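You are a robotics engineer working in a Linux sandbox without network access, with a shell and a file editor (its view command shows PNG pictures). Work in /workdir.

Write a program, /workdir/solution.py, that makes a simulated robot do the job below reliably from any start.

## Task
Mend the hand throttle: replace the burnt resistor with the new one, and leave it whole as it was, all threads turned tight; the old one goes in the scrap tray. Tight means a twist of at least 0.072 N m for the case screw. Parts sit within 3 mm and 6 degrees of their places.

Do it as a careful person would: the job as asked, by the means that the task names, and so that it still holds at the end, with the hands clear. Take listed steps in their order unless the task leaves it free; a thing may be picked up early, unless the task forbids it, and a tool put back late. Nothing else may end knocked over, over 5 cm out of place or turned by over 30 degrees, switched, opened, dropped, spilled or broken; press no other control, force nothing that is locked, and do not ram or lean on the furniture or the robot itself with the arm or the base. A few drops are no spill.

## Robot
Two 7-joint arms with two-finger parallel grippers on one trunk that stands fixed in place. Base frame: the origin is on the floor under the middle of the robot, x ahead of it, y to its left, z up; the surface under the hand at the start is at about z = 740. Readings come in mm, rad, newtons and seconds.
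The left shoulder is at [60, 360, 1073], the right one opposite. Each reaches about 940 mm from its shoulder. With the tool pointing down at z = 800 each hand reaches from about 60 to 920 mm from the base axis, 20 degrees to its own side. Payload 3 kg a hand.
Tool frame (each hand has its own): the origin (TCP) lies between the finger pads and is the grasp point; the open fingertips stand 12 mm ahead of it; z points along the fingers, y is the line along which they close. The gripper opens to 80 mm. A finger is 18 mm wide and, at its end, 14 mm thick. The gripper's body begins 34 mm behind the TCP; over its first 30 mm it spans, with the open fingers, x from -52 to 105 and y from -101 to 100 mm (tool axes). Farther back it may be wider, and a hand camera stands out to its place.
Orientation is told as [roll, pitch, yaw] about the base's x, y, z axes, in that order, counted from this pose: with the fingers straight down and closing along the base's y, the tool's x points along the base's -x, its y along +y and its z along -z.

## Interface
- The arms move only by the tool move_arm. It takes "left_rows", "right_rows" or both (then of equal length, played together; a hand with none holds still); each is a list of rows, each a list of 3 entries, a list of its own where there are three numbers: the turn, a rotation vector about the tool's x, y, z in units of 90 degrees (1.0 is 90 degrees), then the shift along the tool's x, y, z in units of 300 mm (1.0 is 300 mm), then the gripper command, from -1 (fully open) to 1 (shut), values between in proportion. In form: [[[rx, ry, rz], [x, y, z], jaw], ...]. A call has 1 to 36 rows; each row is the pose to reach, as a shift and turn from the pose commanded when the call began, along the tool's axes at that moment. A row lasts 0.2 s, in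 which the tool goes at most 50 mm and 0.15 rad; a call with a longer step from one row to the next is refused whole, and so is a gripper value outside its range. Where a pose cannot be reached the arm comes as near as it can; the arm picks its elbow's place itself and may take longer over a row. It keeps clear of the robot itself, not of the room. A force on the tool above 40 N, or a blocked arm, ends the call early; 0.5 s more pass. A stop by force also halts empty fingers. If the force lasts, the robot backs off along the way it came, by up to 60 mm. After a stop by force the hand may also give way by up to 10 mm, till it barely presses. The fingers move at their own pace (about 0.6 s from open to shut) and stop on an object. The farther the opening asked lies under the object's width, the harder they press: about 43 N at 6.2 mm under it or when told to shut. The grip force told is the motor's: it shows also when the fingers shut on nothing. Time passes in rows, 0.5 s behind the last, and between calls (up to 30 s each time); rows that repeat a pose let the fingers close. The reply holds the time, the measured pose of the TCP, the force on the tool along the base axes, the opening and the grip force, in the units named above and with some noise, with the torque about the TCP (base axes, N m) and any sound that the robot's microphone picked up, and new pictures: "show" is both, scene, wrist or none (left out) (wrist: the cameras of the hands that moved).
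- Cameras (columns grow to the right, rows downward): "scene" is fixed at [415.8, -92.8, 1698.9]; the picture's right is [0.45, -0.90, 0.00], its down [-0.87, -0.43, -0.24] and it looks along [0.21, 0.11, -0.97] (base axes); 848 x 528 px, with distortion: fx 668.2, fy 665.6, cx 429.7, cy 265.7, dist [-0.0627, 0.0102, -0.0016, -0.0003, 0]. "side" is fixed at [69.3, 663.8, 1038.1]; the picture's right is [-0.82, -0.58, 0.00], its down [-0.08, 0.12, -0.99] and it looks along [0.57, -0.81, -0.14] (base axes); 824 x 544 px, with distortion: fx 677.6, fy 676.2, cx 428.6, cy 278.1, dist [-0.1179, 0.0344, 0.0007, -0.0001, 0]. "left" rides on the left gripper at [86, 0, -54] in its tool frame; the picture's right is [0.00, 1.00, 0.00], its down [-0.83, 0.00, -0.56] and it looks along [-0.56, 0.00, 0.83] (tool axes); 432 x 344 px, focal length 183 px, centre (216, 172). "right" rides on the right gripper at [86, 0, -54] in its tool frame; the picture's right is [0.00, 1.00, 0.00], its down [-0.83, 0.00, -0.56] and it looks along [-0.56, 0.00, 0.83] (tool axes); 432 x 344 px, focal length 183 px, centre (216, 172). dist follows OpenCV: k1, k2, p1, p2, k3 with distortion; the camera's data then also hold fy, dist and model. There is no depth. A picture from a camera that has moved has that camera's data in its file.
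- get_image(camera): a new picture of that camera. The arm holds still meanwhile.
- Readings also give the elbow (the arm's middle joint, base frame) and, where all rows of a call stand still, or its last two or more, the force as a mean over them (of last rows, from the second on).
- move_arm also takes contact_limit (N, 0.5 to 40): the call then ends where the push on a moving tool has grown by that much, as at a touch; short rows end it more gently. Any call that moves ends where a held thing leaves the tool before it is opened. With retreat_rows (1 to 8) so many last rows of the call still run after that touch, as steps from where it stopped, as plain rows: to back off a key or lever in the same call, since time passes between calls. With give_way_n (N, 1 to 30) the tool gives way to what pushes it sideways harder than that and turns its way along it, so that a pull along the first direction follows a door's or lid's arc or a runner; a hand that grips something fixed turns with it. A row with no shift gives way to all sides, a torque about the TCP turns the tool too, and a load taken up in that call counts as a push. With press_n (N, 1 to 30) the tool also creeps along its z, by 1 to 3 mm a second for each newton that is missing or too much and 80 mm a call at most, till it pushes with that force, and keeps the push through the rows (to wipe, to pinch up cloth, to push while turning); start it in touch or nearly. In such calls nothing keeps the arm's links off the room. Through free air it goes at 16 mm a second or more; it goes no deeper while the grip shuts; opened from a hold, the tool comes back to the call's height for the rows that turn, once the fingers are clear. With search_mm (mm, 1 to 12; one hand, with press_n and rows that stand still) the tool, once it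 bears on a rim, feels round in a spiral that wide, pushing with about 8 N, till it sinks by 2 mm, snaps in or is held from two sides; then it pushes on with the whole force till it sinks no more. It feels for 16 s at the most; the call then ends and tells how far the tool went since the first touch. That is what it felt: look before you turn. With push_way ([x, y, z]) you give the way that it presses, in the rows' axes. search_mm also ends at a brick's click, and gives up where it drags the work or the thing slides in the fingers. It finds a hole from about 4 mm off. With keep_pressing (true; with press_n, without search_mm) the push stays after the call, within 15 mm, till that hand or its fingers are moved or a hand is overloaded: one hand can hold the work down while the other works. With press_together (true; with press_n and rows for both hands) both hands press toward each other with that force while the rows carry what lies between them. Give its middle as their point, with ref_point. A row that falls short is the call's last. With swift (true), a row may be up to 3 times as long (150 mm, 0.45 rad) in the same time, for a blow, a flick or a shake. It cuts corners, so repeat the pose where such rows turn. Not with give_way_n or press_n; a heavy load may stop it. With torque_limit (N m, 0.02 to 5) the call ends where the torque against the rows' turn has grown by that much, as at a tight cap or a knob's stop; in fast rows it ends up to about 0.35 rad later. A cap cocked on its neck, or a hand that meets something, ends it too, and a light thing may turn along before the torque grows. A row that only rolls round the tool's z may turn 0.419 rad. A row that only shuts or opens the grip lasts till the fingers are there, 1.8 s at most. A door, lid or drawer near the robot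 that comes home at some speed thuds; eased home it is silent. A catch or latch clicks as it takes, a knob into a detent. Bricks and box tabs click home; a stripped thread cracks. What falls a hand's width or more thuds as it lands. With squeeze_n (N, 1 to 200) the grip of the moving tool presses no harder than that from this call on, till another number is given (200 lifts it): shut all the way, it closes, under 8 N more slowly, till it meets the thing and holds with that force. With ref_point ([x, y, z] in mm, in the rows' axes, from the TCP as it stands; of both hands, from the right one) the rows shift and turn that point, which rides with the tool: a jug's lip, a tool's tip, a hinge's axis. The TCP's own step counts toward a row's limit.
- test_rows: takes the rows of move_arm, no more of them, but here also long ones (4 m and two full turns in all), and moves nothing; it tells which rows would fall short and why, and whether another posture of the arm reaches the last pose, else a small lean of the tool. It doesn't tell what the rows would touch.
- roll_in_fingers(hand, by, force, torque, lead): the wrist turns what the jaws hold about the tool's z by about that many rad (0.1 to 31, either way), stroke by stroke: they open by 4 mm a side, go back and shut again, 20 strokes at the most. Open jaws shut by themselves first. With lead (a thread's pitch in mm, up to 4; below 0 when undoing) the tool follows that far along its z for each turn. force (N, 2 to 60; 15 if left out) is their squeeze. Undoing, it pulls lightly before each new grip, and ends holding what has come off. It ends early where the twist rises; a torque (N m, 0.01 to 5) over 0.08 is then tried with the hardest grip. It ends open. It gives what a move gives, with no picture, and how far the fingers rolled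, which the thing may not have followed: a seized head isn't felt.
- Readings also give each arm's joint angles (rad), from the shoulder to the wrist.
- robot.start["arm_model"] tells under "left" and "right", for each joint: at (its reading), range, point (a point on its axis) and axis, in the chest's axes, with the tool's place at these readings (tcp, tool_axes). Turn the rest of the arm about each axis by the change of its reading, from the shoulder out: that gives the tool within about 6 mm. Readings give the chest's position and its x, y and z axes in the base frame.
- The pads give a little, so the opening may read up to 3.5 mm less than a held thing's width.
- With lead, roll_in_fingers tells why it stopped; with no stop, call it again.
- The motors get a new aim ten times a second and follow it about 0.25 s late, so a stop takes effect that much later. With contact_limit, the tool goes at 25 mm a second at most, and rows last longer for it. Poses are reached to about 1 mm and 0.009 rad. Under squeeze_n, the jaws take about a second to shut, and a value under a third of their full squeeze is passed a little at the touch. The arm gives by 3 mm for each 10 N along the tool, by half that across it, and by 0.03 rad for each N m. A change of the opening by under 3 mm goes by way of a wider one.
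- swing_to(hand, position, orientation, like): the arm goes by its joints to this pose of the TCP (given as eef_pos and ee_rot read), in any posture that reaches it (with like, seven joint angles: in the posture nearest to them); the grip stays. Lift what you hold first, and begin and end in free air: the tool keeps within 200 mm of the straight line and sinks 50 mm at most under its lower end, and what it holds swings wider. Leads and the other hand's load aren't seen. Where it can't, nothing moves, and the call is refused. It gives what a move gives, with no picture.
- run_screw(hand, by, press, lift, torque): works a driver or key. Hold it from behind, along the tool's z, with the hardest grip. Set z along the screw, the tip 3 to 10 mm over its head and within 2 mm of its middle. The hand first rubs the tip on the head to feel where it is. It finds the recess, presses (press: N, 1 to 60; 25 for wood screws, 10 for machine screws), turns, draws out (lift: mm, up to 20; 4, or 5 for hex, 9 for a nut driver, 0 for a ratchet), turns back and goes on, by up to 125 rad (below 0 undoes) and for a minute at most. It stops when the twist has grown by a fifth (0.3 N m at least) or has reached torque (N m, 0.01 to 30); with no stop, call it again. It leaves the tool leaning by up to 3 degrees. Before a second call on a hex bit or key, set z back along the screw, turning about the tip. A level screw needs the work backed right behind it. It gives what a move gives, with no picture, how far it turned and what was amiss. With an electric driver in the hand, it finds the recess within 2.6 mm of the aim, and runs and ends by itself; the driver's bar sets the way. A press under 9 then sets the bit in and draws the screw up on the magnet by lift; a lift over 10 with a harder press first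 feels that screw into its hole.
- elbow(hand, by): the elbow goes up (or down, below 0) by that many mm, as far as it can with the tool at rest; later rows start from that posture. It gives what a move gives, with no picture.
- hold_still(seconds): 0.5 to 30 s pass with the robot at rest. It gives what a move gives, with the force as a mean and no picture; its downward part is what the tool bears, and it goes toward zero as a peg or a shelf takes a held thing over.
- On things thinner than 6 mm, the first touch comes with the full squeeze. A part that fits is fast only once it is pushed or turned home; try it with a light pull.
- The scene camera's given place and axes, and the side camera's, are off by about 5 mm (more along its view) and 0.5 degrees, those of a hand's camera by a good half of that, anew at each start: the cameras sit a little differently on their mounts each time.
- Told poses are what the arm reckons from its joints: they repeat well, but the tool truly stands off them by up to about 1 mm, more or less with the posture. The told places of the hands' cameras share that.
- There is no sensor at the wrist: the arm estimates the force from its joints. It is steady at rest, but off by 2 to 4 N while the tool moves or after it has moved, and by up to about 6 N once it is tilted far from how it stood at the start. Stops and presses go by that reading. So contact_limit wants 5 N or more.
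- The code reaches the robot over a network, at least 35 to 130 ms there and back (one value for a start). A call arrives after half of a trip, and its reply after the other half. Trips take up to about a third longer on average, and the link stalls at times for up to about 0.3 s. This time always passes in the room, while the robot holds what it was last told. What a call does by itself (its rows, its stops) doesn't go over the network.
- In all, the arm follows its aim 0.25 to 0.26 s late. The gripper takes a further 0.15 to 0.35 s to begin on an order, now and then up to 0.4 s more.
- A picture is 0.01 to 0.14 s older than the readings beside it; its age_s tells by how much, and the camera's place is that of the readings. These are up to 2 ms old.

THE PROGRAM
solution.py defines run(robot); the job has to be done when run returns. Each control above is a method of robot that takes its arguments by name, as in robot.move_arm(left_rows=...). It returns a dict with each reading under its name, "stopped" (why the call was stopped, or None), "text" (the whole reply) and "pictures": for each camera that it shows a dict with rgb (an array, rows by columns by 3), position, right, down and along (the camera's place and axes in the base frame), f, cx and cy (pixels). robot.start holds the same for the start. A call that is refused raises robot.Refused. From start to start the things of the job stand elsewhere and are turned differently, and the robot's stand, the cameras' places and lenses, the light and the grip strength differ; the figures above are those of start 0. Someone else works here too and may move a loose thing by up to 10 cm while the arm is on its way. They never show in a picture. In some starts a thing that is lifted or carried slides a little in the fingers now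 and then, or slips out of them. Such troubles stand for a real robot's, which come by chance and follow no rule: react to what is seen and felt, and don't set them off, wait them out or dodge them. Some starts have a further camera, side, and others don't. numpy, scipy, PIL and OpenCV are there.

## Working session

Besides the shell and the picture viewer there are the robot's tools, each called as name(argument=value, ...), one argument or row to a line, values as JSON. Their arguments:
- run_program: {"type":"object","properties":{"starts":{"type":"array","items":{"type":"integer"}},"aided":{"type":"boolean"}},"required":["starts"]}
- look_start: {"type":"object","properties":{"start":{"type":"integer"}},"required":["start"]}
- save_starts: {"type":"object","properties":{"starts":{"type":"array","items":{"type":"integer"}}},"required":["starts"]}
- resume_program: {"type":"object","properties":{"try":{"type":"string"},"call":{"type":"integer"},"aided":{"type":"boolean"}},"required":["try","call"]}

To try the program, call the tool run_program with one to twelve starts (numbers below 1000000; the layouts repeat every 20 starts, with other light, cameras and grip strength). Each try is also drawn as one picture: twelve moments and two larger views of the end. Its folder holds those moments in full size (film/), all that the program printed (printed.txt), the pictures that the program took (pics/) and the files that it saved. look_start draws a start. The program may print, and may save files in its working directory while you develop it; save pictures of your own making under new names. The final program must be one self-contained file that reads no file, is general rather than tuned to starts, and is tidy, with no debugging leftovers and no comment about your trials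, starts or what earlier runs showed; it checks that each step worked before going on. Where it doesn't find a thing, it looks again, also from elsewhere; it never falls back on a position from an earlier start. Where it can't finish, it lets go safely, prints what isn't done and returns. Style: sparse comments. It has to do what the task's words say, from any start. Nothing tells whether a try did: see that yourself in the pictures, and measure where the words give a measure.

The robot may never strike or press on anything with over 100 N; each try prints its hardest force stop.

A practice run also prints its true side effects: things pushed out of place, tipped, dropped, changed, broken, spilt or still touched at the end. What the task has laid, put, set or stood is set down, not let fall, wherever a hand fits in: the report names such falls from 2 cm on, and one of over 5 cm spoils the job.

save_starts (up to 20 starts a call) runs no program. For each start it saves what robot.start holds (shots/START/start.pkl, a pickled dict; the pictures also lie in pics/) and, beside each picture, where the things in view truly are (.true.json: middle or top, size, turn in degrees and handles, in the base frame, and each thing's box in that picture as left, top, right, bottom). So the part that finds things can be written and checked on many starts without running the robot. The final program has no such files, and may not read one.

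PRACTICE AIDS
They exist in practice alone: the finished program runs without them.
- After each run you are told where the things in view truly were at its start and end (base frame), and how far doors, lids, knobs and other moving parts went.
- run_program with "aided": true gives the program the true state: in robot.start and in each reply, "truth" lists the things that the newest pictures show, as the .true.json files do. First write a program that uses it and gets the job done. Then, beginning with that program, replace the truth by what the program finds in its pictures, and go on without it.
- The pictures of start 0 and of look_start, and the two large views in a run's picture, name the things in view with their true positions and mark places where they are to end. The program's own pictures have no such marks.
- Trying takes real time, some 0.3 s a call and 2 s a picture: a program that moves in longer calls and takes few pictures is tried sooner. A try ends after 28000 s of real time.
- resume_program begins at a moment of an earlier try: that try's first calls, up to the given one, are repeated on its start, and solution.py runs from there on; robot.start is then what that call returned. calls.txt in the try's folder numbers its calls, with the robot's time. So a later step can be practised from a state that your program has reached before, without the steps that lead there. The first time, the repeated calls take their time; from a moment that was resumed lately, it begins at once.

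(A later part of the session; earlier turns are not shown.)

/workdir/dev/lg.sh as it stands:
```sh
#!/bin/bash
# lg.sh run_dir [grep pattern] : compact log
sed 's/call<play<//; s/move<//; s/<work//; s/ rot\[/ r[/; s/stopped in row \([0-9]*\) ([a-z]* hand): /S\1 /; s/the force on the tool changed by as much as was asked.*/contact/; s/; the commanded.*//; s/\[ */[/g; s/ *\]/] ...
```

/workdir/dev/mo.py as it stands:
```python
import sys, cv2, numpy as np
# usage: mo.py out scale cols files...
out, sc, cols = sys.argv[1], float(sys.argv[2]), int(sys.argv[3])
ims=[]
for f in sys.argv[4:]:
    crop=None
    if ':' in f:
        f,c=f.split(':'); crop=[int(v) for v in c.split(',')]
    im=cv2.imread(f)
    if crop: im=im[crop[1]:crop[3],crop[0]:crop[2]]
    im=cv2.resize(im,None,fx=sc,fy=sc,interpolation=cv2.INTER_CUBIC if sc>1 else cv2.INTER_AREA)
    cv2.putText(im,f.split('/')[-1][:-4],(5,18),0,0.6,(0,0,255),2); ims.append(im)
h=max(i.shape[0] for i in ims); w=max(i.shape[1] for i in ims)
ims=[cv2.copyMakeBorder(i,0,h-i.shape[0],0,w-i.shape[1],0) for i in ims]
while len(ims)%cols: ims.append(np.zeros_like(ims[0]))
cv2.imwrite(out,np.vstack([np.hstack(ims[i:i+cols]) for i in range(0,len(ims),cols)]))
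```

run_program(
  starts=[0,1,2,3,6,7,8,17],
  aided=true,
)

```text
start 0: the program ran to its end; ended at 637 s after 336 calls; force stops 0; side effects: none; picture: runs/018_start0/film.png
truly, at the start (base frame, mm): new resistor middle [652.0, -21.0, 752.0], turned -127.0 degrees; wiper trigger middle [575.0, 91.0, 760.0], turned -90.0 degrees; throttle cover middle [555.0, 70.0, 767.0], turned -90.0 degrees; case screw middle [577.0, 111.0, 771.0], turned -90.0 degrees; case screw middle [503.0, 42.0, 771.0], turned -90.0 degrees; burnt resistor middle [611.0, 75.0, 760.0], turned -90.0 degrees; scrap tray inside top [596.0, -167.0, 750.0], turned -37.0 degrees; stubby screwdriver middle [559.0, 371.0, 794.0], turned 76.0 degrees; scrap tray middle [596.0, -167.0, 757.0], turned -37.0 degrees; throttle work board middle [540.0, 75.0, 760.0], turned -90.0 degrees; throttle case middle [549.0, 70.0, 757.0], turned -90.0 degrees
truly, at the end (base frame, mm): new resistor middle [611.0, 75.0, 760.0], turned -89.0 degrees; wiper trigger middle [575.0, 90.0, 760.0], turned -90.0 degrees; throttle cover middle [556.0, 70.0, 767.0], turned -90.0 degrees; case screw middle [577.0, 111.0, 771.0], turned -32.0 degrees; case screw middle [504.0, 41.0, 771.0], turned -25.0 degrees; burnt resistor middle [598.0, -165.0, 757.0], turned -90.0 degrees; scrap tray inside top [597.0, -167.0, 750.0], turned -36.0 degrees; stubby screwdriver middle [558.0, 371.0, 794.0], turned 51.0 degrees; scrap tray middle [597.0, -167.0, 757.0], turned -36.0 degrees; throttle work board middle [541.0, 75.0, 760.0], turned -90.0 degrees; throttle case middle [549.0, 70.0, 757.0], turned -89.0 degrees
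tight True
tight True

start 1: the program ran to its end; ended at 547 s after 379 calls; force stops 0; side effects: none; picture: runs/018_start1/film.png
truly, at the start (base frame, mm): new resistor middle [546.0, -77.0, 752.0], turned -39.0 degrees; wiper trigger middle [625.0, 41.0, 760.0], turned -90.0 degrees; throttle cover middle [605.0, 21.0, 767.0], turned -90.0 degrees; case screw middle [627.0, 61.0, 771.0], turned -90.0 degrees; case screw middle [553.0, -8.0, 771.0], turned -90.0 degrees; scrap tray inside top [608.0, -213.0, 750.0], turned -20.0 degrees; stubby screwdriver middle [608.0, 321.0, 794.0], turned 76.0 degrees; scrap tray middle [608.0, -213.0, 757.0], turned -20.0 degrees; throttle work board middle [590.0, 25.0, 760.0], turned -90.0 degrees; throttle case middle [599.0, 21.0, 757.0], turned -90.0 degrees; throttle leaflet middle [906.0, 39.0, 873.0], turned -78.0 degrees
truly, at the end (base frame, mm): new resistor middle [650.0, 12.0, 760.0], turned -91.0 degrees; wiper trigger middle [527.0, 57.0, 757.0], turned -87.0 degrees; throttle cover middle [606.0, 148.0, 754.0], turned -90.0 degrees; case screw middle [628.0, 189.0, 758.0], turned 13.0 degrees; case screw middle [554.0, 120.0, 758.0], turned -8.0 degrees; burnt resistor middle [599.0, -220.0, 757.0], turned -90.0 degrees; scrap tray inside top [597.0, -224.0, 750.0], turned -20.0 degrees; throttle case middle [588.0, 9.0, 757.0], turned -91.0 degrees; throttle work board middle [578.0, 12.0, 760.0], turned -90.0 degrees; scrap tray middle [597.0, -224.0, 757.0], turned -20.0 degrees; throttle leaflet middle [906.0, 39.0, 873.0], turned -78.0 degrees; stubby screwdriver middle [598.0, 308.0, 794.0], turned 30.0 degrees
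Not done: the new resistor would not go where it belongs

start 2: the program ran to its end; ended at 485 s after 295 calls; force stops 0; side effects: none; picture: runs/018_start2/film.png
truly, at the start (base frame, mm): new resistor middle [577.0, -56.0, 752.0], turned -80.0 degrees; wiper trigger middle [575.0, 91.0, 760.0], turned -90.0 degrees; throttle cover middle [555.0, 71.0, 767.0], turned -90.0 degrees; case screw middle [577.0, 111.0, 771.0], turned -90.0 degrees; case screw middle [503.0, 42.0, 771.0], turned -90.0 degrees; burnt resistor middle [611.0, 75.0, 760.0], turned -90.0 degrees; scrap tray inside top [530.0, -210.0, 750.0], turned -90.0 degrees; stubby screwdriver middle [558.0, 371.0, 794.0], turned 76.0 degrees; scrap tray middle [530.0, -210.0, 757.0], turned -90.0 degrees; throttle leaflet middle [844.0, 11.0, 873.0], turned -85.0 degrees; throttle work board middle [540.0, 75.0, 760.0], turned -90.0 degrees; throttle case middle [549.0, 71.0, 757.0], turned -90.0 degrees
truly, at the end (base frame, mm): new resistor middle [577.0, -56.0, 752.0], turned -80.0 degrees; wiper trigger middle [487.0, 120.0, 757.0], turned -89.0 degrees; throttle cover middle [566.0, 212.0, 754.0], turned -90.0 degrees; case screw middle [588.0, 252.0, 758.0], turned -6.0 degrees; case screw middle [514.0, 184.0, 758.0], turned 0.0 degrees; burnt resistor middle [530.0, -207.0, 752.0], turned -90.0 degrees; scrap tray inside top [531.0, -127.0, 750.0], turned -90.0 degrees; scrap tray middle [531.0, -127.0, 757.0], turned -90.0 degrees; throttle case middle [548.0, 71.0, 757.0], turned -90.0 degrees; throttle work board middle [540.0, 75.0, 760.0], turned -90.0 degrees; throttle leaflet middle [844.0, 11.0, 873.0], turned -85.0 degrees; stubby screwdriver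 middle [558.0, 371.0, 794.0], turned 57.0 degrees
Not done: the new resistor would not go where it belongs

start 3: the program ran to its end; ended at 378 s after 218 calls; force stops 0; side effects: none; picture: runs/018_start3/film.png
truly, at the start (base frame, mm): new resistor middle [616.0, -103.0, 752.0], turned -60.0 degrees; wiper trigger middle [725.0, 41.0, 760.0], turned -90.0 degrees; throttle cover middle [705.0, 21.0, 767.0], turned -90.0 degrees; case screw middle [727.0, 61.0, 771.0], turned -90.0 degrees; case screw middle [653.0, -8.0, 771.0], turned -90.0 degrees; burnt resistor middle [761.0, 25.0, 760.0], turned -90.0 degrees; scrap tray inside top [754.0, -211.0, 750.0], turned 166.0 degrees; stubby screwdriver middle [708.0, 321.0, 794.0], turned 76.0 degrees; throttle work board middle [690.0, 25.0, 760.0], turned -90.0 degrees; scrap tray middle [754.0, -211.0, 757.0], turned 166.0 degrees; throttle case middle [699.0, 21.0, 757.0], turned -90.0 degrees
truly, at the end (base frame, mm): new resistor middle [616.0, -103.0, 753.0], turned -60.0 degrees; wiper trigger middle [727.0, 41.0, 760.0], turned -96.0 degrees; throttle cover middle [717.0, 161.0, 754.0], turned -90.0 degrees; case screw middle [738.0, 202.0, 758.0], turned 13.0 degrees; case screw middle [665.0, 132.0, 758.0], turned 1.0 degrees; burnt resistor middle [763.0, 26.0, 760.0], turned -90.0 degrees; scrap tray inside top [755.0, -211.0, 750.0], turned 166.0 degrees; throttle case middle [700.0, 21.0, 757.0], turned -90.0 degrees; throttle work board middle [690.0, 25.0, 760.0], turned -90.0 degrees; scrap tray middle [755.0, -211.0, 757.0], turned 166.0 degrees; stubby screwdriver middle [708.0, 321.0, 794.0], turned 58.0 degrees; throttle leaflet middle [987.0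, -79.0, 873.0], turned -87.0 degrees
Not done: the trigger would not go where it belongs

start 6: the program ran to its end; ended at 812 s after 444 calls; force stops 0; side effects: none; picture: runs/018_start6/film.png
truly, at the start (base frame, mm): new resistor middle [851.0, -204.0, 752.0], turned -21.0 degrees; wiper trigger middle [775.0, -9.0, 760.0], turned -90.0 degrees; throttle cover middle [755.0, -30.0, 767.0], turned -90.0 degrees; case screw middle [777.0, 11.0, 771.0], turned -90.0 degrees; case screw middle [703.0, -58.0, 771.0], turned -90.0 degrees; burnt resistor middle [811.0, -25.0, 760.0], turned -90.0 degrees; scrap tray inside top [730.0, -310.0, 750.0], turned -90.0 degrees; scrap tray middle [730.0, -310.0, 757.0], turned -90.0 degrees; stubby screwdriver middle [759.0, 271.0, 794.0], turned 76.0 degrees; throttle work board middle [740.0, -25.0, 760.0], turned -90.0 degrees; throttle case middle [749.0, -30.0, 757.0], turned -90.0 degrees
truly, at the end (base frame, mm): new resistor middle [810.0, -25.0, 760.0], turned 91.0 degrees; wiper trigger middle [775.0, -10.0, 760.0], turned -88.0 degrees; throttle cover middle [754.0, -30.0, 767.0], turned -90.0 degrees; case screw middle [776.0, 10.0, 771.0], turned -34.0 degrees; case screw middle [703.0, -59.0, 771.0], turned -21.0 degrees; burnt resistor middle [730.0, -307.0, 753.0], turned -90.0 degrees; scrap tray inside top [743.0, -211.0, 750.0], turned -90.0 degrees; stubby screwdriver middle [758.0, 271.0, 794.0], turned 49.0 degrees; scrap tray middle [743.0, -211.0, 757.0], turned -90.0 degrees
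tight True
tight True

start 7: the program ran to its end; ended at 279 s after 140 calls; force stops 0; side effects: none; picture: runs/018_start7/film.png
truly, at the start (base frame, mm): new resistor middle [569.0, -50.0, 752.0], turned -99.0 degrees; wiper trigger middle [675.0, 91.0, 760.0], turned -90.0 degrees; throttle cover middle [655.0, 70.0, 767.0], turned -90.0 degrees; case screw middle [677.0, 111.0, 771.0], turned -90.0 degrees; case screw middle [603.0, 42.0, 771.0], turned -90.0 degrees; burnt resistor middle [711.0, 75.0, 760.0], turned -90.0 degrees; scrap tray inside top [630.0, -210.0, 750.0], turned -90.0 degrees; stubby screwdriver middle [659.0, 371.0, 794.0], turned 76.0 degrees; scrap tray middle [630.0, -210.0, 757.0], turned -90.0 degrees; throttle work board middle [640.0, 75.0, 760.0], turned -90.0 degrees; throttle case middle [649.0, 70.0, 757.0], turned -90.0 degrees
truly, at the end (base frame, mm): new resistor middle [593.0, 35.0, 753.0], turned -99.0 degrees; wiper trigger middle [699.0, 185.0, 764.0], turned -117.0 degrees; throttle cover middle [669.0, 212.0, 774.0], turned -83.0 degrees; case screw middle [686.0, 254.0, 762.0], turned -3.0 degrees; case screw middle [622.0, 182.0, 790.0], turned -27.0 degrees; burnt resistor middle [724.0, 156.0, 765.0], turned -117.0 degrees; scrap tray inside top [655.0, -125.0, 750.0], turned -90.0 degrees; throttle case middle [666.0, 179.0, 763.0], turned -117.0 degrees; throttle work board middle [667.0, 160.0, 760.0], turned -90.0 degrees; throttle leaflet middle [927.0, 9.0, 873.0], turned -90.0 degrees; scrap tray middle [655.0, -125.0, 757.0], turned -90.0 degrees; stubby screwdriver middle [686.0, 456.0, 794.0], turned 43.0 degrees
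Not done: there is no room to lay the cover down

start 8: the program ran to its end; ended at 600 s after 417 calls; force stops 0; side effects: none; picture: runs/018_start8/film.png
truly, at the start (base frame, mm): new resistor middle [794.0, -151.0, 752.0], turned 173.0 degrees; wiper trigger middle [725.0, 91.0, 760.0], turned -90.0 degrees; throttle cover middle [705.0, 70.0, 767.0], turned -90.0 degrees; case screw middle [727.0, 111.0, 771.0], turned -90.0 degrees; case screw middle [653.0, 42.0, 771.0], turned -90.0 degrees; burnt resistor middle [761.0, 75.0, 760.0], turned -90.0 degrees; scrap tray inside top [680.0, -210.0, 750.0], turned -90.0 degrees; scrap tray middle [680.0, -210.0, 757.0], turned -90.0 degrees; stubby screwdriver middle [709.0, 371.0, 794.0], turned 76.0 degrees; throttle work board middle [690.0, 75.0, 760.0], turned -90.0 degrees; throttle case middle [699.0, 70.0, 757.0], turned -90.0 degrees
truly, at the end (base frame, mm): new resistor middle [701.0, -45.0, 752.0], turned 173.0 degrees; wiper trigger middle [614.0, 78.0, 757.0], turned -88.0 degrees; throttle cover middle [687.0, 138.0, 754.0], turned -92.0 degrees; case screw middle [711.0, 177.0, 758.0], turned -13.0 degrees; case screw middle [634.0, 112.0, 758.0], turned -38.0 degrees; burnt resistor middle [655.0, -249.0, 757.0], turned -92.0 degrees; scrap tray inside top [651.0, -251.0, 750.0], turned -91.0 degrees; throttle case middle [673.0, 26.0, 757.0], turned -92.0 degrees; throttle work board middle [665.0, 32.0, 760.0], turned -91.0 degrees; scrap tray middle [651.0, -251.0, 757.0], turned -91.0 degrees; throttle leaflet middle [984.0, -2.0, 873.0], turned -88.0 degrees; stubby screwdriver middle [689.0, 328.0, 794.0], turned 44.0 degrees
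Not done: the new resistor would not go where it belongs

start 17: the program ran to its end; ended at 480 s after 294 calls; force stops 0; side effects: none; picture: runs/018_start17/film.png
truly, at the start (base frame, mm): new resistor middle [653.0, -14.0, 752.0], turned -163.0 degrees; wiper trigger middle [775.0, 91.0, 760.0], turned -90.0 degrees; throttle cover middle [755.0, 70.0, 767.0], turned -90.0 degrees; case screw middle [777.0, 111.0, 771.0], turned -90.0 degrees; case screw middle [703.0, 42.0, 771.0], turned -90.0 degrees; burnt resistor middle [811.0, 75.0, 760.0], turned -90.0 degrees; scrap tray inside top [730.0, -210.0, 750.0], turned -90.0 degrees; scrap tray middle [730.0, -210.0, 757.0], turned -90.0 degrees; stubby screwdriver middle [759.0, 371.0, 794.0], turned 76.0 degrees; throttle work board middle [740.0, 75.0, 760.0], turned -90.0 degrees; throttle case middle [749.0, 70.0, 757.0], turned -90.0 degrees
truly, at the end (base frame, mm): new resistor middle [654.0, -14.0, 753.0], turned -163.0 degrees; wiper trigger middle [689.0, 119.0, 757.0], turned -88.0 degrees; throttle cover middle [766.0, 211.0, 754.0], turned -89.0 degrees; case screw middle [788.0, 252.0, 758.0], turned 7.0 degrees; case screw middle [715.0, 182.0, 758.0], turned 0.0 degrees; burnt resistor middle [733.0, -207.0, 756.0], turned -90.0 degrees; scrap tray inside top [731.0, -210.0, 750.0], turned -90.0 degrees; throttle work board middle [741.0, 76.0, 760.0], turned -90.0 degrees; stubby screwdriver middle [759.0, 372.0, 794.0], turned 58.0 degrees; throttle case middle [751.0, 71.0, 757.0], turned -90.0 degrees; throttle leaflet middle [1029.0, 111.0, 873.0], turned -86.0 degrees; scrap tray middle [731.0, -210.0, 757.0], turned -90.0 degrees
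Not done: the new resistor would not go where it belongs
```

```bash
cd /workdir; dev/lg.sh 018_start7 | grep -nE "FIT|VIEW|= |stroke|TROUBLE" | sed 's/new \[[^;]*; //; s/burnt[^;]*; //; s/; tray.*//; s/; screwdriver.*//; s/trigger[^;]*; //' | cut -c1-200 | sed -n '8,75p'
```

```text
23:VIEW 15 look_at<calibrate<run cover [656, 71, 767] y-90; screw [678, 112, 771] y-90; screw [604, 43, 771] y-90; case [650, 71, 757] y-90
25:VIEW 17 look_at<calibrate<run cover [656, 71, 767] y-90; screw [678, 112, 771] y-90; screw [604, 43, 771] y-90; case [650, 71, 757] y-90
26: FIT calibrate ['throttle'] [11, 13, 15, 17] [640.44 75.57 0.] r0.0 p0.0 y-0.04 m0.90 delta [2.06 3.41 0.] r0.0 p0.0 y-0.18 
27: = calibrate t=29 #17
32: = feel 10.90 t=39 #21
33: = touch -0.10 t=39 #21
37:VIEW 25 look_at<calibrate<run cover [656, 71, 767] y-90; screw [678, 112, 771] y-90; screw [604, 42, 771] y-90; case [650, 71, 757] y-90
39:VIEW 27 look_at<calibrate<run cover [656, 71, 767] y-90; screw [678, 112, 771] y-90; screw [604, 42, 771] y-90; case [650, 71, 757] y-90
41:VIEW 29 look_at<calibrate<run cover [656, 71, 767] y-90; screw [678, 112, 771] y-90; screw [604, 42, 771] y-90; case [650, 71, 757] y-90
43:VIEW 31 look_at<calibrate<run cover [656, 71, 767] y-90; screw [678, 112, 771] y-90; screw [604, 42, 771] y-90; case [650, 71, 757] y-90
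44: FIT calibrate ['throttle'] [25, 27, 29, 31] [641.27 75.88 0.] r0.0 p0.0 y0.25 m0.90 delta [0.83 0.31 0.] r0.0 p0.0 y0.29 
45: = calibrate t=54 #31
47:VIEW 33 look_at<find_case<undo_screws cover [656, 71, 767] y-90; screw [678, 112, 771] y-90; screw [604, 42, 771] y-90; case [650, 71, 757] y-90
48: FIT find_case<undo_screws ['throttle'] [33] [641.22 75.38 0.] r0.0 p0.0 y0.39 m0.97 delta [-0.06 -0.5 0.] r0.0 p0.0 y0.14 
49: = find_case throttle t=56 #33
53: = feel 6.20 t=59 #36
54: = touch 0.20 t=59 #36
55: = feel_cover 0.20 t=59 #36
61:#42 72.1 l stroke<spin<undo_screws p[678.4 110.4 43.1] r[-0.1 0.1 131.1] F[-0.4 -0.4 0.8] op15.4 gf0 q7 -3.11 
62:#43 79.5 l stroke<spin<undo_screws p[678.9 110.9 42.9] r[-0.1 0.1 131.3] F[-0.6 0.4 0.4] op15.4 gf0 q7 -3.11 
63:#44 86.6 l stroke<spin<undo_screws p[678.8 111.7 43.8] r[-0.1 0.1 131.3] F[-0.7 -0.4 -0.4] op14.6 gf0 q7 -3.11 
64:#45 93.8 l stroke<spin<undo_screws p[678.1 111.2 44.7] r[0.3 0. 131.1] F[-0.6 -0.4 -0.2] op14.6 gf0 q7 -3.12 
65:#46 101.1 l stroke<spin<undo_screws p[679.2 111.7 45.2] r[0.3 0.1 131.4] F[-1. -0.4 0.2] op14.6 gf0 q7 -3.11 
66:#47 108.1 l stroke<spin<undo_screws p[678.6 111.3 45.3] r[0.1 -0.1 131.4] F[-0.4 0.5 -0.6] op15.4 gf0 q7 -3.11 
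67:#48 115.4 l stroke<spin<undo_screws p[678.9 112.3 46.4] r[-0.1 0. 131.2] F[-1. -0.1 0.5] op15.4 gf0 q7 -3.11 
68:#49 122.4 l stroke<spin<undo_screws p[678.7 111.7 46.7] r[0. 0.2 131.2] F[-1.3 -0.6 0.2] op14.9 gf0 q7 -3.11 
69:#50 127.2 l stroke<spin<undo_screws p[678.6 111.4 47.1] r[0. 0.1 60.3] F[0.2 -0.1 0.1] op14.6 gf0 q7 1.42 
71: = spin t=128 #51
77: = feel 9.40 t=133 #56
78: = touch 2.40 t=133 #56
80: = head_rise 4.70 t=134 #57
82:VIEW 59 look_at<find_case<undo_screws cover [656, 70, 767] y-90; screw [679, 110, 776] y-15; screw [604, 42, 771] y-90; case [650, 70, 757] y-90
83: FIT find_case<undo_screws ['throttle'] [59] [641.73 75.04 0.] r0.0 p0.0 y0.17 m0.95 delta [0.51 -0.35 0.] r0.0 p0.0 y-0.23 
84: = find_case throttle t=136 #59
88: = feel 6.20 t=140 #62
89: = touch 0.20 t=140 #62
90: = feel_cover 0.20 t=140 #62
96:#68 153.2 l stroke<spin<undo_screws p[605.3 41.5 42.6] r[-0.2 -0.1 121.9] F[-0.2 -0.4 0.] op14.6 gf0 q7 -3.07 
97:#69 160.1 l stroke<spin<undo_screws p[605.6 42.5 43.4] r[-0.1 0. 121.7] F[-0.9 0.5 -0.2] op14.6 gf0 q7 -3.07 
98:#70 167.4 l stroke<spin<undo_screws p[605.3 41.4 44.] r[0. 0.2 121.5] F[-0.6 -1.6 0.9] op14.9 gf0 q7 -3.08 
99:#71 174.4 l stroke<spin<undo_screws p[605.6 42.3 44.9] r[-0.1 0. 121.9] F[-0.8 -0.5 0.7] op15.4 gf0 q7 -3.07 
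100:#72 181.7 l stroke<spin<undo_screws p[605.8 42. 45.3] r[-0.1 -0.1 121.8] F[-0.9 -0.2 0.4] op14.6 gf0 q7 -3.07 
101:#73 188.7 l stroke<spin<undo_screws p[605.2 41.8 45.5] r[-0.1 0.1 121.8] F[-0.4 -0.7 0.8] op14.6 gf0 q7 -3.07 
102:#74 195.8 l stroke<spin<undo_screws p[605.5 41.7 46.9] r[0.2 0. 122.1] F[-0.8 -0.8 0.5] op15.4 gf0 q7 -3.06 
103:#75 203.2 l stroke<spin<undo_screws p[605.6 41.3 47.] r[0.1 0. 121.5] F[-0.4 -0.8 0.3] op14.6 gf0 q7 -3.08 
104:#76 210.1 l stroke<spin<undo_screws p[605. 41.7 47.1] r[0.2 0.1 121.5] F[-0.9 -0.7 0.8] op14.6 gf0 q7 -3.08 
105:#77 212.4 l stroke<spin<undo_screws p[605.6 41.9 46.8] r[0. 0.1 155.4] F[-0.9 -0.7 -0.3] op15.4 gf0 q7 -2.51 
107: = spin t=213 #78
113: = feel 9.10 t=218 #83
114: = touch 2.10 t=218 #83
116: = head_rise 4.40 t=219 #84
117: = undo_screws t=219 #84
119:VIEW 86 look_at<measure<locate<bring cover [657, 71, 767] y-89; screw [679, 112, 776] y-13; screw [605, 41, 776] y1; case [651, 71, 757] y-89
121:VIEW 88 look_at<measure<locate<bring cover [657, 71, 767] y-89; screw [679, 112, 776] y-13; screw [605, 41, 776] y1; case [651, 71, 757] y-89
122: FIT measure<locate ['cover'] [86, 88] [642.63 76.22 0.41] r-0.3 p0.5 y0.78 m0.84 delta [0.91 1.18 0.41] r-0.3 p0.5 y0.62 
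123: = measure cover [642.63 76.22 0.41] r-0.3 p0.5 y0.78 t=226 #88
125:VIEW 90 look_at<find_case<bring<take_off cover [657, 71, 767] y-89; screw [679, 112, 776] y-13; screw [605, 41, 776] y1; case [651, 71, 757] y-89
126: FIT find_case<bring ['throttle'] [90] [642.13 75.58 0.] r0.0 p0.0 y1.03 m0.94 delta [0.4 0.54 0.] r0.0 p0.0 y0.87 
127: = find_case throttle t=226 #90
129:VIEW 92 look_at<overview<free_place<bring cover [657, 71, 767] y-89; screw [679, 112, 776] y-13; screw [605, 41, 776] y1; case [651, 71, 757] y-89
131:VIEW 94 look_at<free_place<bring<take_off cover [657, 71, 767] y-89; screw [679, 112, 776] y-13; screw [605, 41, 776] y1; case [651, 71, 757] y-89
132: = free_place cover [652.13 215.58 -13.] r0.0 p0.0 y1.03 t=230 #94
136: = feel 0.01 t=235 #97
138:VIEW 99 check_hold<pick<bring<take_off cover [657, 71, 767] y-89; screw [678, 111, 776] y-13; screw [605, 41, 776] y1; case [651, 71, 757] y-89
139: FIT check_hold<pick ['cover'] [99] [641.41 75.64 0.29] r-0.4 p-0.2 y1.12 m0.71 delta [-0.54 -0.1 0.32] r-0.2 p-0.6 y0.09 
140: = check_hold 1.57 t=237 #99
142: TROUBLE pick the cover slipped out of the fingers
145: = let_go t=241 #102
```

```bash
cd /workdir; dev/lg.sh 018_start7 | sed 's/new \[[^;]*; //; s/burnt[^;]*; //; s/; tray.*//; s/; screwdriver[^;]*//; s/trigger[^;]*; //' | cut -c1-220 | sed -n '133,215p'
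```

```text
#95 232.7 l go<travel p[639.8 47.4 61.2] r[0.1 -0.2 8.6] F[-1.2 0.1 1.1] op45.9 gf0 q7 0.76 
#96 233.4 l go<pick p[640.1 46.9 47.7] r[0. -0.2 8.3] F[-1.1 -0.6 0.7] op45.9 gf0 q7 0.76 
#97 235.0 l feel<pick p[639.5 46.7 33.4] r[0.1 -0.2 8.3] F[-0.3 -0.8 0.] op45.9 gf0 q7 0.76 
 = feel 0.01 t=235 #97
#98 236.6 l grip<pick<bring p[639.5 47.2 33.5] r[-0.1 0.2 8.3] F[0.2 -0.6 -0.3] op38.9 gf24 q7 0.75 
VIEW 99 check_hold<pick<bring<take_off cover [657, 71, 767] y-89; screw [678, 111, 776] y-13; screw [605, 41, 776] y1; case [651, 71, 757] y-89
 FIT check_hold<pick ['cover'] [99] [641.41 75.64 0.29] r-0.4 p-0.2 y1.12 m0.71 delta [-0.54 -0.1 0.32] r-0.2 p-0.6 y0.09 
 = check_hold 1.57 t=237 #99
#100 238.8 l go<pick p[639.5 47.2 51.7] r[-0.1 0.1 8.3] F[-0.4 -0.8 -0.5] op0.0 gf18 q7 0.75 ['S3 the held thing left the tool
 TROUBLE pick the cover slipped out of the fingers
#101 239.9 l grip<let_go<recover p[639.5 47.2 51.6] r[-0.1 0.1 8.3] F[-0.6 -1. -0.3] op45.9 gf0 q7 0.75 
#102 241.1 l go<let_go p[639.7 47.2 76.2] r[-0.1 0.1 8.3] F[-0.2 -0.3 -0.5] op45.9 gf0 q7 0.74 
 = let_go t=241 #102
 = recover t=241 #102
#103 243.4 l go<travel p[674.5 41.3 89.7] r[0.1 0.3 -61.6] F[-0.3 -0.8 0.4] op79.9 gf0 q7 -0.38 
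VIEW 104 look_at<measure<locate<bring cover [657, 71, 767] y-89; screw [679, 111, 776] y-17; screw [605, 41, 776] y-2; case [651, 71, 757] y-89
#105 245.8 l go<travel p[692.1 75.9 89.9] r[-0.2 0.1 8.7] F[-0.4 0.6 0.2] op79.9 gf0 q7 0.65 
VIEW 106 look_at<measure<locate<bring cover [657, 71, 767] y-89; screw [679, 111, 776] y-17; screw [605, 41, 776] y-2; case [651, 71, 757] y-89
 FIT measure<locate ['cover'] [104, 106] [641.61 75.62 0.93] r-1.2 p0.7 y0.91 m0.77 delta [-0.32 -0.07 -17.25] r-1.0 p0.4 y-0.12 
 = measure cover [641.61 75.62 0.93] r-1.2 p0.7 y0.91 t=246 #106
#107 246.7 l go<travel p[682.6 74.4 85.] r[-0.1 0.1 8.6] F[0.1 -0.6 0.8] op79.9 gf0 q7 0.66 
VIEW 108 look_at<find_case<bring<take_off cover [657, 71, 767] y-89; screw [679, 111, 776] y-17; screw [605, 41, 776] y-2; case [651, 71, 757] y-89
 FIT find_case<bring ['throttle'] [108] [642.72 75.17 0.] r0.0 p0.0 y1.28 m0.90 delta [0.58 -0.42 0.] r0.0 p0.0 y0.24 
 = find_case throttle t=247 #108
#109 248.2 l go<travel p[680.3 176.2 199.5] r[0. 0.2 1.3] F[-0.7 -0.6 0.2] op79.9 gf0 q7 0.37 
VIEW 110 look_at<overview<free_place<bring cover [657, 71, 767] y-89; screw [679, 111, 776] y-17; screw [605, 41, 776] y-2; case [651, 71, 757] y-89
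#111 250.4 l go<travel p[684.6 104.9 150.1] r[0. 0.1 -59.1] F[-1.6 -0.1 0.] op79.9 gf0 q7 -0.47 
VIEW 112 look_at<free_place<bring<take_off cover [657, 71, 767] y-89; screw [679, 111, 776] y-17; screw [605, 41, 776] y-2; case [651, 71, 757] y-89
 = free_place cover [652.72 215.17 -13.] r0.0 p0.0 y1.28 t=250 #112
#113 253.0 l go<travel p[640.2 46.7 61.1] r[0. 0.1 8.9] F[-1.3 0.1 0.4] op45.9 gf0 q7 0.74 
#114 253.7 l go<pick p[640.4 46.1 47.8] r[-0.1 0.1 8.6] F[-0.7 -0.6 1.1] op45.9 gf0 q7 0.73 
#115 255.3 l feel<pick p[640. 47.1 33.3] r[0. 0.2 8.6] F[-0.9 0. 0.] op45.9 gf0 q7 0.73 
 = feel -0.11 t=255 #115
#116 257.0 l grip<pick<bring p[639.9 46.9 33.3] r[0. 0.1 8.6] F[-0.9 0.1 0.1] op38.9 gf23 q7 0.73 
VIEW 117 check_hold<pick<bring<take_off cover [657, 71, 767] y-89; screw [679, 111, 776] y-17; screw [605, 41, 776] y-2; case [651, 71, 757] y-89
 FIT check_hold<pick ['cover'] [117] [641.4 75.48 0.67] r0.0 p-0.2 y1.31 m0.68 delta [-1.19 -0.08 0.66] r-0.0 p-0.1 y0.04 
 = check_hold 1.52 t=257 #117
#118 258.2 l go<pick p[640.4 47.6 50.6] r[0. 0.1 8.6] F[0.4 0.7 -1.9] op38.9 gf23 q7 0.73 
VIEW 119 check_hold<pick<bring<take_off cover [657, 71, 784] y-89; screw [679, 112, 788] y-17; screw [606, 43, 788] y-3 t5; case [650, 71, 766] y-90 t5
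 FIT check_hold<pick ['cover'] [119] [642.31 76.21 17.78] r0.0 p-0.1 y1.26 m0.65 delta [-0.79 -0.06 0.47] r0.0 p-0.0 y-0.01 
 = check_hold 0.95 t=258 #119
 = pick cover t=258 #119
#120 259.9 l go<travel p[650.1 186.5 51.6] r[-0.2 0.3 8.7] F[-1. -0.4 -0.8] op38.9 gf23 q7 0.51 
VIEW 121 check_hold<lay_down<bring<take_off cover [667, 210, 785] y-90 t1; screw [690, 250, 788] y-18 t1; screw [615, 182, 789] y-34 t1; case [665, 179, 763] y-117 t7
 FIT check_hold<lay_down ['cover'] [121] [652.04 214.63 19.14] r0.2 p-0.1 y0.39 m0.65 delta [-0.63 -0.41 0.96] r0.4 p-0.1 y-1.00 
 = check_hold 2.71 t=260 #121
#122 261.2 l feel<lower p[650.9 186.5 49.3] r[-0.2 -0.2 8.6] F[-1.6 -0.9 0.1] op38.9 gf23 q7 0.52 ["S3 contact
#123 262.4 l feel<lower p[650.1 185.9 48.2] r[0.1 -0.4 8.6] F[-1. -0.9 0.] op38.9 gf23 q7 0.52 ["S4 contact
#124 263.6 l feel<lower p[650.7 186. 47.8] r[-0.1 0. 8.6] F[-0.2 -0.3 1.2] op38.9 gf23 q7 0.52 ["S3 contact
 = feel 19.50 t=264 #124
VIEW 125 check_hold<lower<lay_down<bring cover [668, 209, 782] y-90 t3; screw [691, 250, 787] y-17 t3; screw [617, 182, 785] y-34 t4; case [666, 179, 763] y-116 t7
 FIT check_hold<lower ['cover'] [125] [653.53 214.59 14.46] r-0.0 p-1.5 y0.34 m0.60 delta [0.06 -0.04 -0.01] r0.0 p-1.3 y-0.94 
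 = check_hold 2.84 t=264 #125
 TROUBLE lower the cover met something on its way down
 TROUBLE lay_down the cover met something on its way down
#126 264.4 l go<travel p[650.1 186.6 51.2] r[-0.1 0. 8.6] F[-0.6 -0.5 -0.4] op38.9 gf24 q7 0.51 
VIEW 127 check_hold<lay_down<recover<bring cover [668, 210, 785] y-90 t3; screw [690, 250, 790] y-17 t3; screw [616, 182, 787] y-34 t3; case [666, 179, 763] y-116 t7
 FIT check_hold<lay_down ['cover'] [127] [652.8 215. 18.07] r0.1 p-2.0 y0.41 m0.59 delta [-0.07 -0.23 0.2] r0.2 p-1.7 y-0.87 
 = check_hold 3.62 t=264 #127
#128 265.8 l feel<lower p[650.4 186.3 47.6] r[-0.1 -0.1 8.6] F[-1.1 0.4 1.6] op38.9 gf22 q7 0.52 ["S4 contact
#129 266.9 l feel<lower p[650.3 186. 47.5] r[-0.3 -0.1 8.6] F[-0.2 0.4 1.4] op38.9 gf23 q7 0.51 ["S3 contact
 = feel 19.20 t=267 #129
VIEW 130 check_hold<lower<lay_down<recover cover [668, 210, 782] y-90 t3; screw [691, 250, 786] y-18 t3; screw [617, 182, 783] y-34 t3; case [666, 179, 763] y-117 t7
 FIT check_hold<lower ['cover'] [130] [653.2 214.57 13.91] r-0.1 p-2.0 y0.35 m0.58 delta [0.05 0.03 -0.19] r0.1 p-1.6 y-0.94 
 = check_hold 3.13 t=267 #130
 TROUBLE lower the cover met something on its way down
 TROUBLE lay_down the cover met something on its way down
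#131 268.3 l grip<let_go<recover p[649.6 187. 47.4] r[0.2 0. 8.6] F[-0.3 0.5 1.3] op45.9 gf0 q7 0.52 
#132 269.5 l go<let_go p[650.1 186.6 71.8] r[0.2 0.1 8.6] F[-0.3 -1. -0.7] op45.9 gf0 q7 0.51 
 = let_go t=270 #132
 = recover t=270 #132
#133 271.9 l go<travel p[685.3 179.8 89.6] r[-0.1 0.3 -61.5] F[-1.1 -0.1 -0.3] op79.9 gf0 q7 -0.60 
VIEW 134 look_at<measure<locate<bring cover [669, 212, 774] y-83 t21; screw [686, 254, 762] y-3 t21; screw [622, 182, 790] y-27 t21; case [666, 179, 763] y-117 t7
#135 274.3 l go<travel p[703.3 215.9 90.] r[-0.3 0. 9.2] F[-0.6 -0.5 0.5] op79.9 gf0 q7 0.43 
VIEW 136 look_at<measure<locate<bring cover [669, 212, 774] y-83 t21; screw [686, 254, 762] y-3 t21; screw [622, 182, 790] y-27 t21; case [666, 179, 763] y-117 t7
 FIT measure<locate ['cover'] [134, 136] [649.8 218.76 23.49] r10.4 p-0.3 y6.77 m0.26 delta [-3.19 4.25 9.43] r10.6 p0.0 y5.49 
 SPOT measure<locate cover [([722.0, 164.0], 172, 0.69), ([659.0, 212.0], 7, 0.67)]
 FIT measure<locate ['cover'] [134, 136] [722.6 157.48 -15.79] r10.0 p8.7 y172.91 m0.13 delta [-1.24 5.95 -2.79] r10.0 p8.7 y0.41 
 FIT measure<locate ['cover'] [134, 136] [653.36 206.64 7.73] r-21.1 p2.5 y6.68 m0.84 delta [-6.38 -4.1 20.73] r-21.1 p2.5 y-0.82 
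 SPOT measure<locate cover [([653.0, 212.0], 7, 0.83), ([698.0, 167.0], 165, 0.69)]
 FIT measure<locate ['cover'] [134, 136] [653.36 206.64 7.74] r-21.1 p2.5 y6.69 m0.84 delta [-0.44 -4.89 7.74] r-21.1 p2.5 y-0.81 
 FIT measure<locate ['cover'] [134, 136] [695.13 168.68 4.54] r4.0 p-3.6 y160.20 m0.07 delta [3.47 -1.29 4.54] r4.0 p-3.6 y-4.80 
 SPOT measure<locate cover [([656.0, 215.0], 7, 0.86), ([701.0, 167.0], 180, 0.67)]
```

```bash
cd /workdir; python3 dev/mo.py m0.png 1.2 3 runs/018_start7/v117.png runs/018_start7/v119.png runs/018_start7/v121.png $(for s in 1 3 8; do n=$(dev/lg.sh 018_start$s | grep "VIEW.*check_hold<pick" | sed -n 2p | cut -d' ' -f2); printf "runs/018_start$s/v%03d.png " $n; done); dev/lg.sh 018_start3 | sed 's/new \[[^;]*; //; s/burnt[^;]*; //; s/; tray.*//; s/; screwdriver[^;]*//; s/cover \[[^;]*; //; s/screw \[[^;]*; //g' | cut -c1-200 | awk '/= take_off cover/{f=1} f' | head -60
```

```text
 = take_off cover t=252 #113
#114 254.6 l go<travel p[734.1 6. 71.] r[0.1 0.1 -80.2] F[0.2 -0.1 0.4] op80.0 gf0 q7 -0.75 
VIEW 115 look_at<measure<locate<bring trigger [727, 41, 760] y-96 t1; case [700, 21, 757] y-90
#116 257.1 l go<travel p[762.1 34.9 69.7] r[-0.1 0. -10.1] F[1.4 1.5 -1.] op80.0 gf0 q7 0.33 
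VIEW 117 look_at<measure<locate<bring trigger [727, 41, 760] y-96 t1; case [700, 21, 757] y-90
 FIT measure<locate ['trigger'] [115, 117] [729.85 36.93 3.3] r-0.4 p-0.9 y-7.51 m0.74 delta [-0.38 -0.29 0.3] r-0.4 p-0.9 y-5.38 
 SPOT measure<locate trigger [([732.0, 35.0], -8, 0.74), ([828.0, 13.0], 90, 0.64)]
 FIT measure<locate ['trigger'] [115, 117] [729.82 36.9 3.29] r-0.6 p-0.8 y-7.52 m0.74 delta [-2.41 1.28 3.29] r-0.6 p-0.8 y-0.02 
 FIT measure<locate ['trigger'] [115, 117] [826.18 12.98 9.85] r-2.0 p14.2 y81.37 m0.19 delta [-0.12 2.14 9.85] r-2.0 p14.2 y-8.63 
 SPOT measure<locate trigger [([726.0, 37.0], -8, 0.74), ([814.0, 19.0], 90, 0.64)]
 FIT measure<locate ['trigger'] [115, 117] [729.83 36.9 3.3] r-0.5 p-0.9 y-7.52 m0.74 delta [3.34 0.17 -6.7] r-0.5 p-0.9 y-0.02 
 FIT measure<locate ['trigger'] [115, 117] [804.97 23.3 26.55] r-26.5 p2.5 y97.37 m0.15 delta [4.65 8.54 16.55] r-26.5 p2.5 y7.37 
 = measure trigger [729.85 36.93 3.3] r-0.4 p-0.9 y-7.51 t=257 #117
#118 259.5 l go<travel p[731.3 16.1 85.4] r[-0.1 -0.1 -10.2] F[-0.7 1.1 0.2] op80.0 gf0 q7 0.37 
VIEW 119 look_at<find_case<bring<take_off trigger [727, 41, 760] y-96 t1; case [700, 21, 757] y-90
 FIT find_case<bring ['case'] [119] [691.63 24.92 0.] r0.0 p0.0 y0.19 m0.68 delta [-0.08 -0.88 0.] r0.0 p0.0 y0.32 
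 = find_case case t=260 #119
#120 261.8 l go<travel p[731.3 136.5 200.1] r[0.3 0. 0.2] F[-0.4 0.1 -1.] op80.0 gf0 q7 0.38 
VIEW 121 look_at<overview<free_place<bring trigger [727, 41, 760] y-96 t1; case [700, 21, 757] y-90
#122 264.9 l go<travel p[733.4 59. 151.7] r[0.3 -0.2 -59.8] F[-0.6 -0.3 -0.7] op80.0 gf0 q7 -0.49 
VIEW 123 look_at<free_place<bring<take_off trigger [727, 41, 760] y-96 t1; case [700, 21, 757] y-90
 = free_place trigger [641.63 64.92 0.] r0.0 p0.0 y-7.51 t=265 #123
#124 266.8 l go<travel p[710.2 41.1 55.] r[-0.2 0.1 -15.5] F[-0.8 1.9 -0.8] op14.2 gf0 q7 0.28 
#125 267.8 l go<pick p[710.1 41.3 41.6] r[-0.2 0.1 -15.7] F[-0.7 -0.3 0.4] op14.2 gf0 q7 0.28 
#126 269.3 l feel<pick p[709.8 41.1 35.1] r[0. 0. -15.6] F[-1.2 -0.5 0.1] op14.1 gf0 q7 0.28 ["S5 contact
#127 270.4 l feel<pick p[709.8 41.1 35.1] r[0. 0. -15.7] F[-1.1 0.2 0.2] op14.2 gf0 q7 0.28 ["S3 contact
 = feel 8.40 t=270 #127
 TROUBLE pick the fingers met something on the way to the trigger
#128 271.6 l go<let_go p[709.8 41.1 60.2] r[0. 0. -15.7] F[0.6 2.3 -0.5] op14.2 gf0 q7 0.28 
 = let_go t=272 #128
 = recover t=272 #128
#129 274.0 l go<travel p[729.8 6.2 69.5] r[0.1 0.3 -85.6] F[-1.1 0.5 0.9] op80.0 gf0 q7 -0.83 
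VIEW 130 look_at<measure<locate<bring trigger [727, 41, 760] y-96 t1; case [700, 21, 757] y-90
#131 276.5 l go<travel p[761.1 31.2 70.2] r[0. 0.1 -15.2] F[-1.3 0.3 0.8] op80.0 gf0 q7 0.24 
VIEW 132 look_at<measure<locate<bring trigger [727, 41, 760] y-96 t1; case [700, 21, 757] y-90
 FIT measure<locate ['trigger'] [130, 132] [729.9 37.01 3.29] r-0.6 p-0.7 y-7.41 m0.80 delta [0.04 0.09 -0.01] r-0.1 p0.1 y0.10 
 = measure trigger [729.9 37.01 3.29] r-0.6 p-0.7 y-7.41 t=276 #132
#133 278.2 l go<travel p[731.2 14.2 84.2] r[0.1 0.1 -15.5] F[-1.1 0.6 0.9] op80.0 gf0 q7 0.29 
VIEW 134 look_at<find_case<bring<take_off trigger [727, 41, 760] y-96 t1; case [700, 21, 757] y-90
 FIT find_case<bring ['case'] [134] [691.54 24.83 0.] r0.0 p0.0 y0.24 m0.78 delta [-0.09 -0.08 0.] r0.0 p0.0 y0.05 
 = find_case case t=278 #134
#135 280.5 l go<travel p[731.1 135.1 199.9] r[-0.2 0.1 0.3] F[-0.9 0. 0.2] op80.0 gf0 q7 0.38 
VIEW 136 look_at<overview<free_place<bring trigger [727, 41, 760] y-96 t1; case [700, 21, 757] y-90
#137 283.5 l go<travel p[733.7 59.3 150.5] r[0.1 0.2 -59.7] F[-0.6 1.3 -0.7] op80.0 gf0 q7 -0.49 
VIEW 138 look_at<free_place<bring<take_off trigger [727, 41, 760] y-96 t1; case [700, 21, 757] y-90
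 = free_place trigger [641.54 64.83 0.] r0.0 p0.0 y-7.41 t=284 #138
#139 285.5 l go<travel p[710.2 41.4 54.9] r[-0.1 0.2 -15.2] F[-1.3 0.5 1.6] op13.7 gf0 q7 0.28 
#140 286.3 l go<pick p[710. 41.2 40.5] r[-0.1 0.2 -15.4] F[-0.4 0.5 -0.1] op13.7 gf0 q7 0.28 
#141 287.8 l feel<pick p[710.2 41.2 35.3] r[0.1 0.1 -15.3] F[0.1 0.5 0.3] op13.8 gf0 q7 0.28 ["S5 contact
#142 288.9 l feel<pick p[710.2 41.1 35.3] r[0.1 0.1 -15.3] F[-1.2 0.8 0.2] op13.7 gf0 q7 0.28 ["S3 contact
 = feel 8.61 t=289 #142
 TROUBLE pick the fingers met something on the way to the trigger
#143 290.1 l go<let_go p[710.1 41.2 60.] r[0. 0.1 -15.3] F[-0.4 0.1 -0.7] op13.7 gf0 q7 0.28 
 = let_go t=290 #143
 = recover t=290 #143
#144 292.6 l go<travel p[730.3 6.3 69.4] r[0.1 0.1 -85.4] F[-0.1 0.8 -0.6] op80.0 gf0 q7 -0.83 
VIEW 145 look_at<measure<locate<bring trigger [727, 41, 760] y-96 t1; case [700, 21, 757] y-90
#146 295.1 l go<travel p[760.4 31.5 69.8] r[0. 0.1 -15.1] F[-0.4 1.7 -0.4] op80.0 gf0 q7 0.24 
VIEW 147 look_at<measure<locate<bring trigger [727, 41, 760] y-96 t1; case [700, 21, 757] y-90
 FIT measure<locate ['trigger'] [145, 147] [730.07 36.85 3.58] r-0.7 p-0.6 y-7.47 m0.77 delta [0.19 -0.14 0.29] r-0.2 p0.1 y-0.06 
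```

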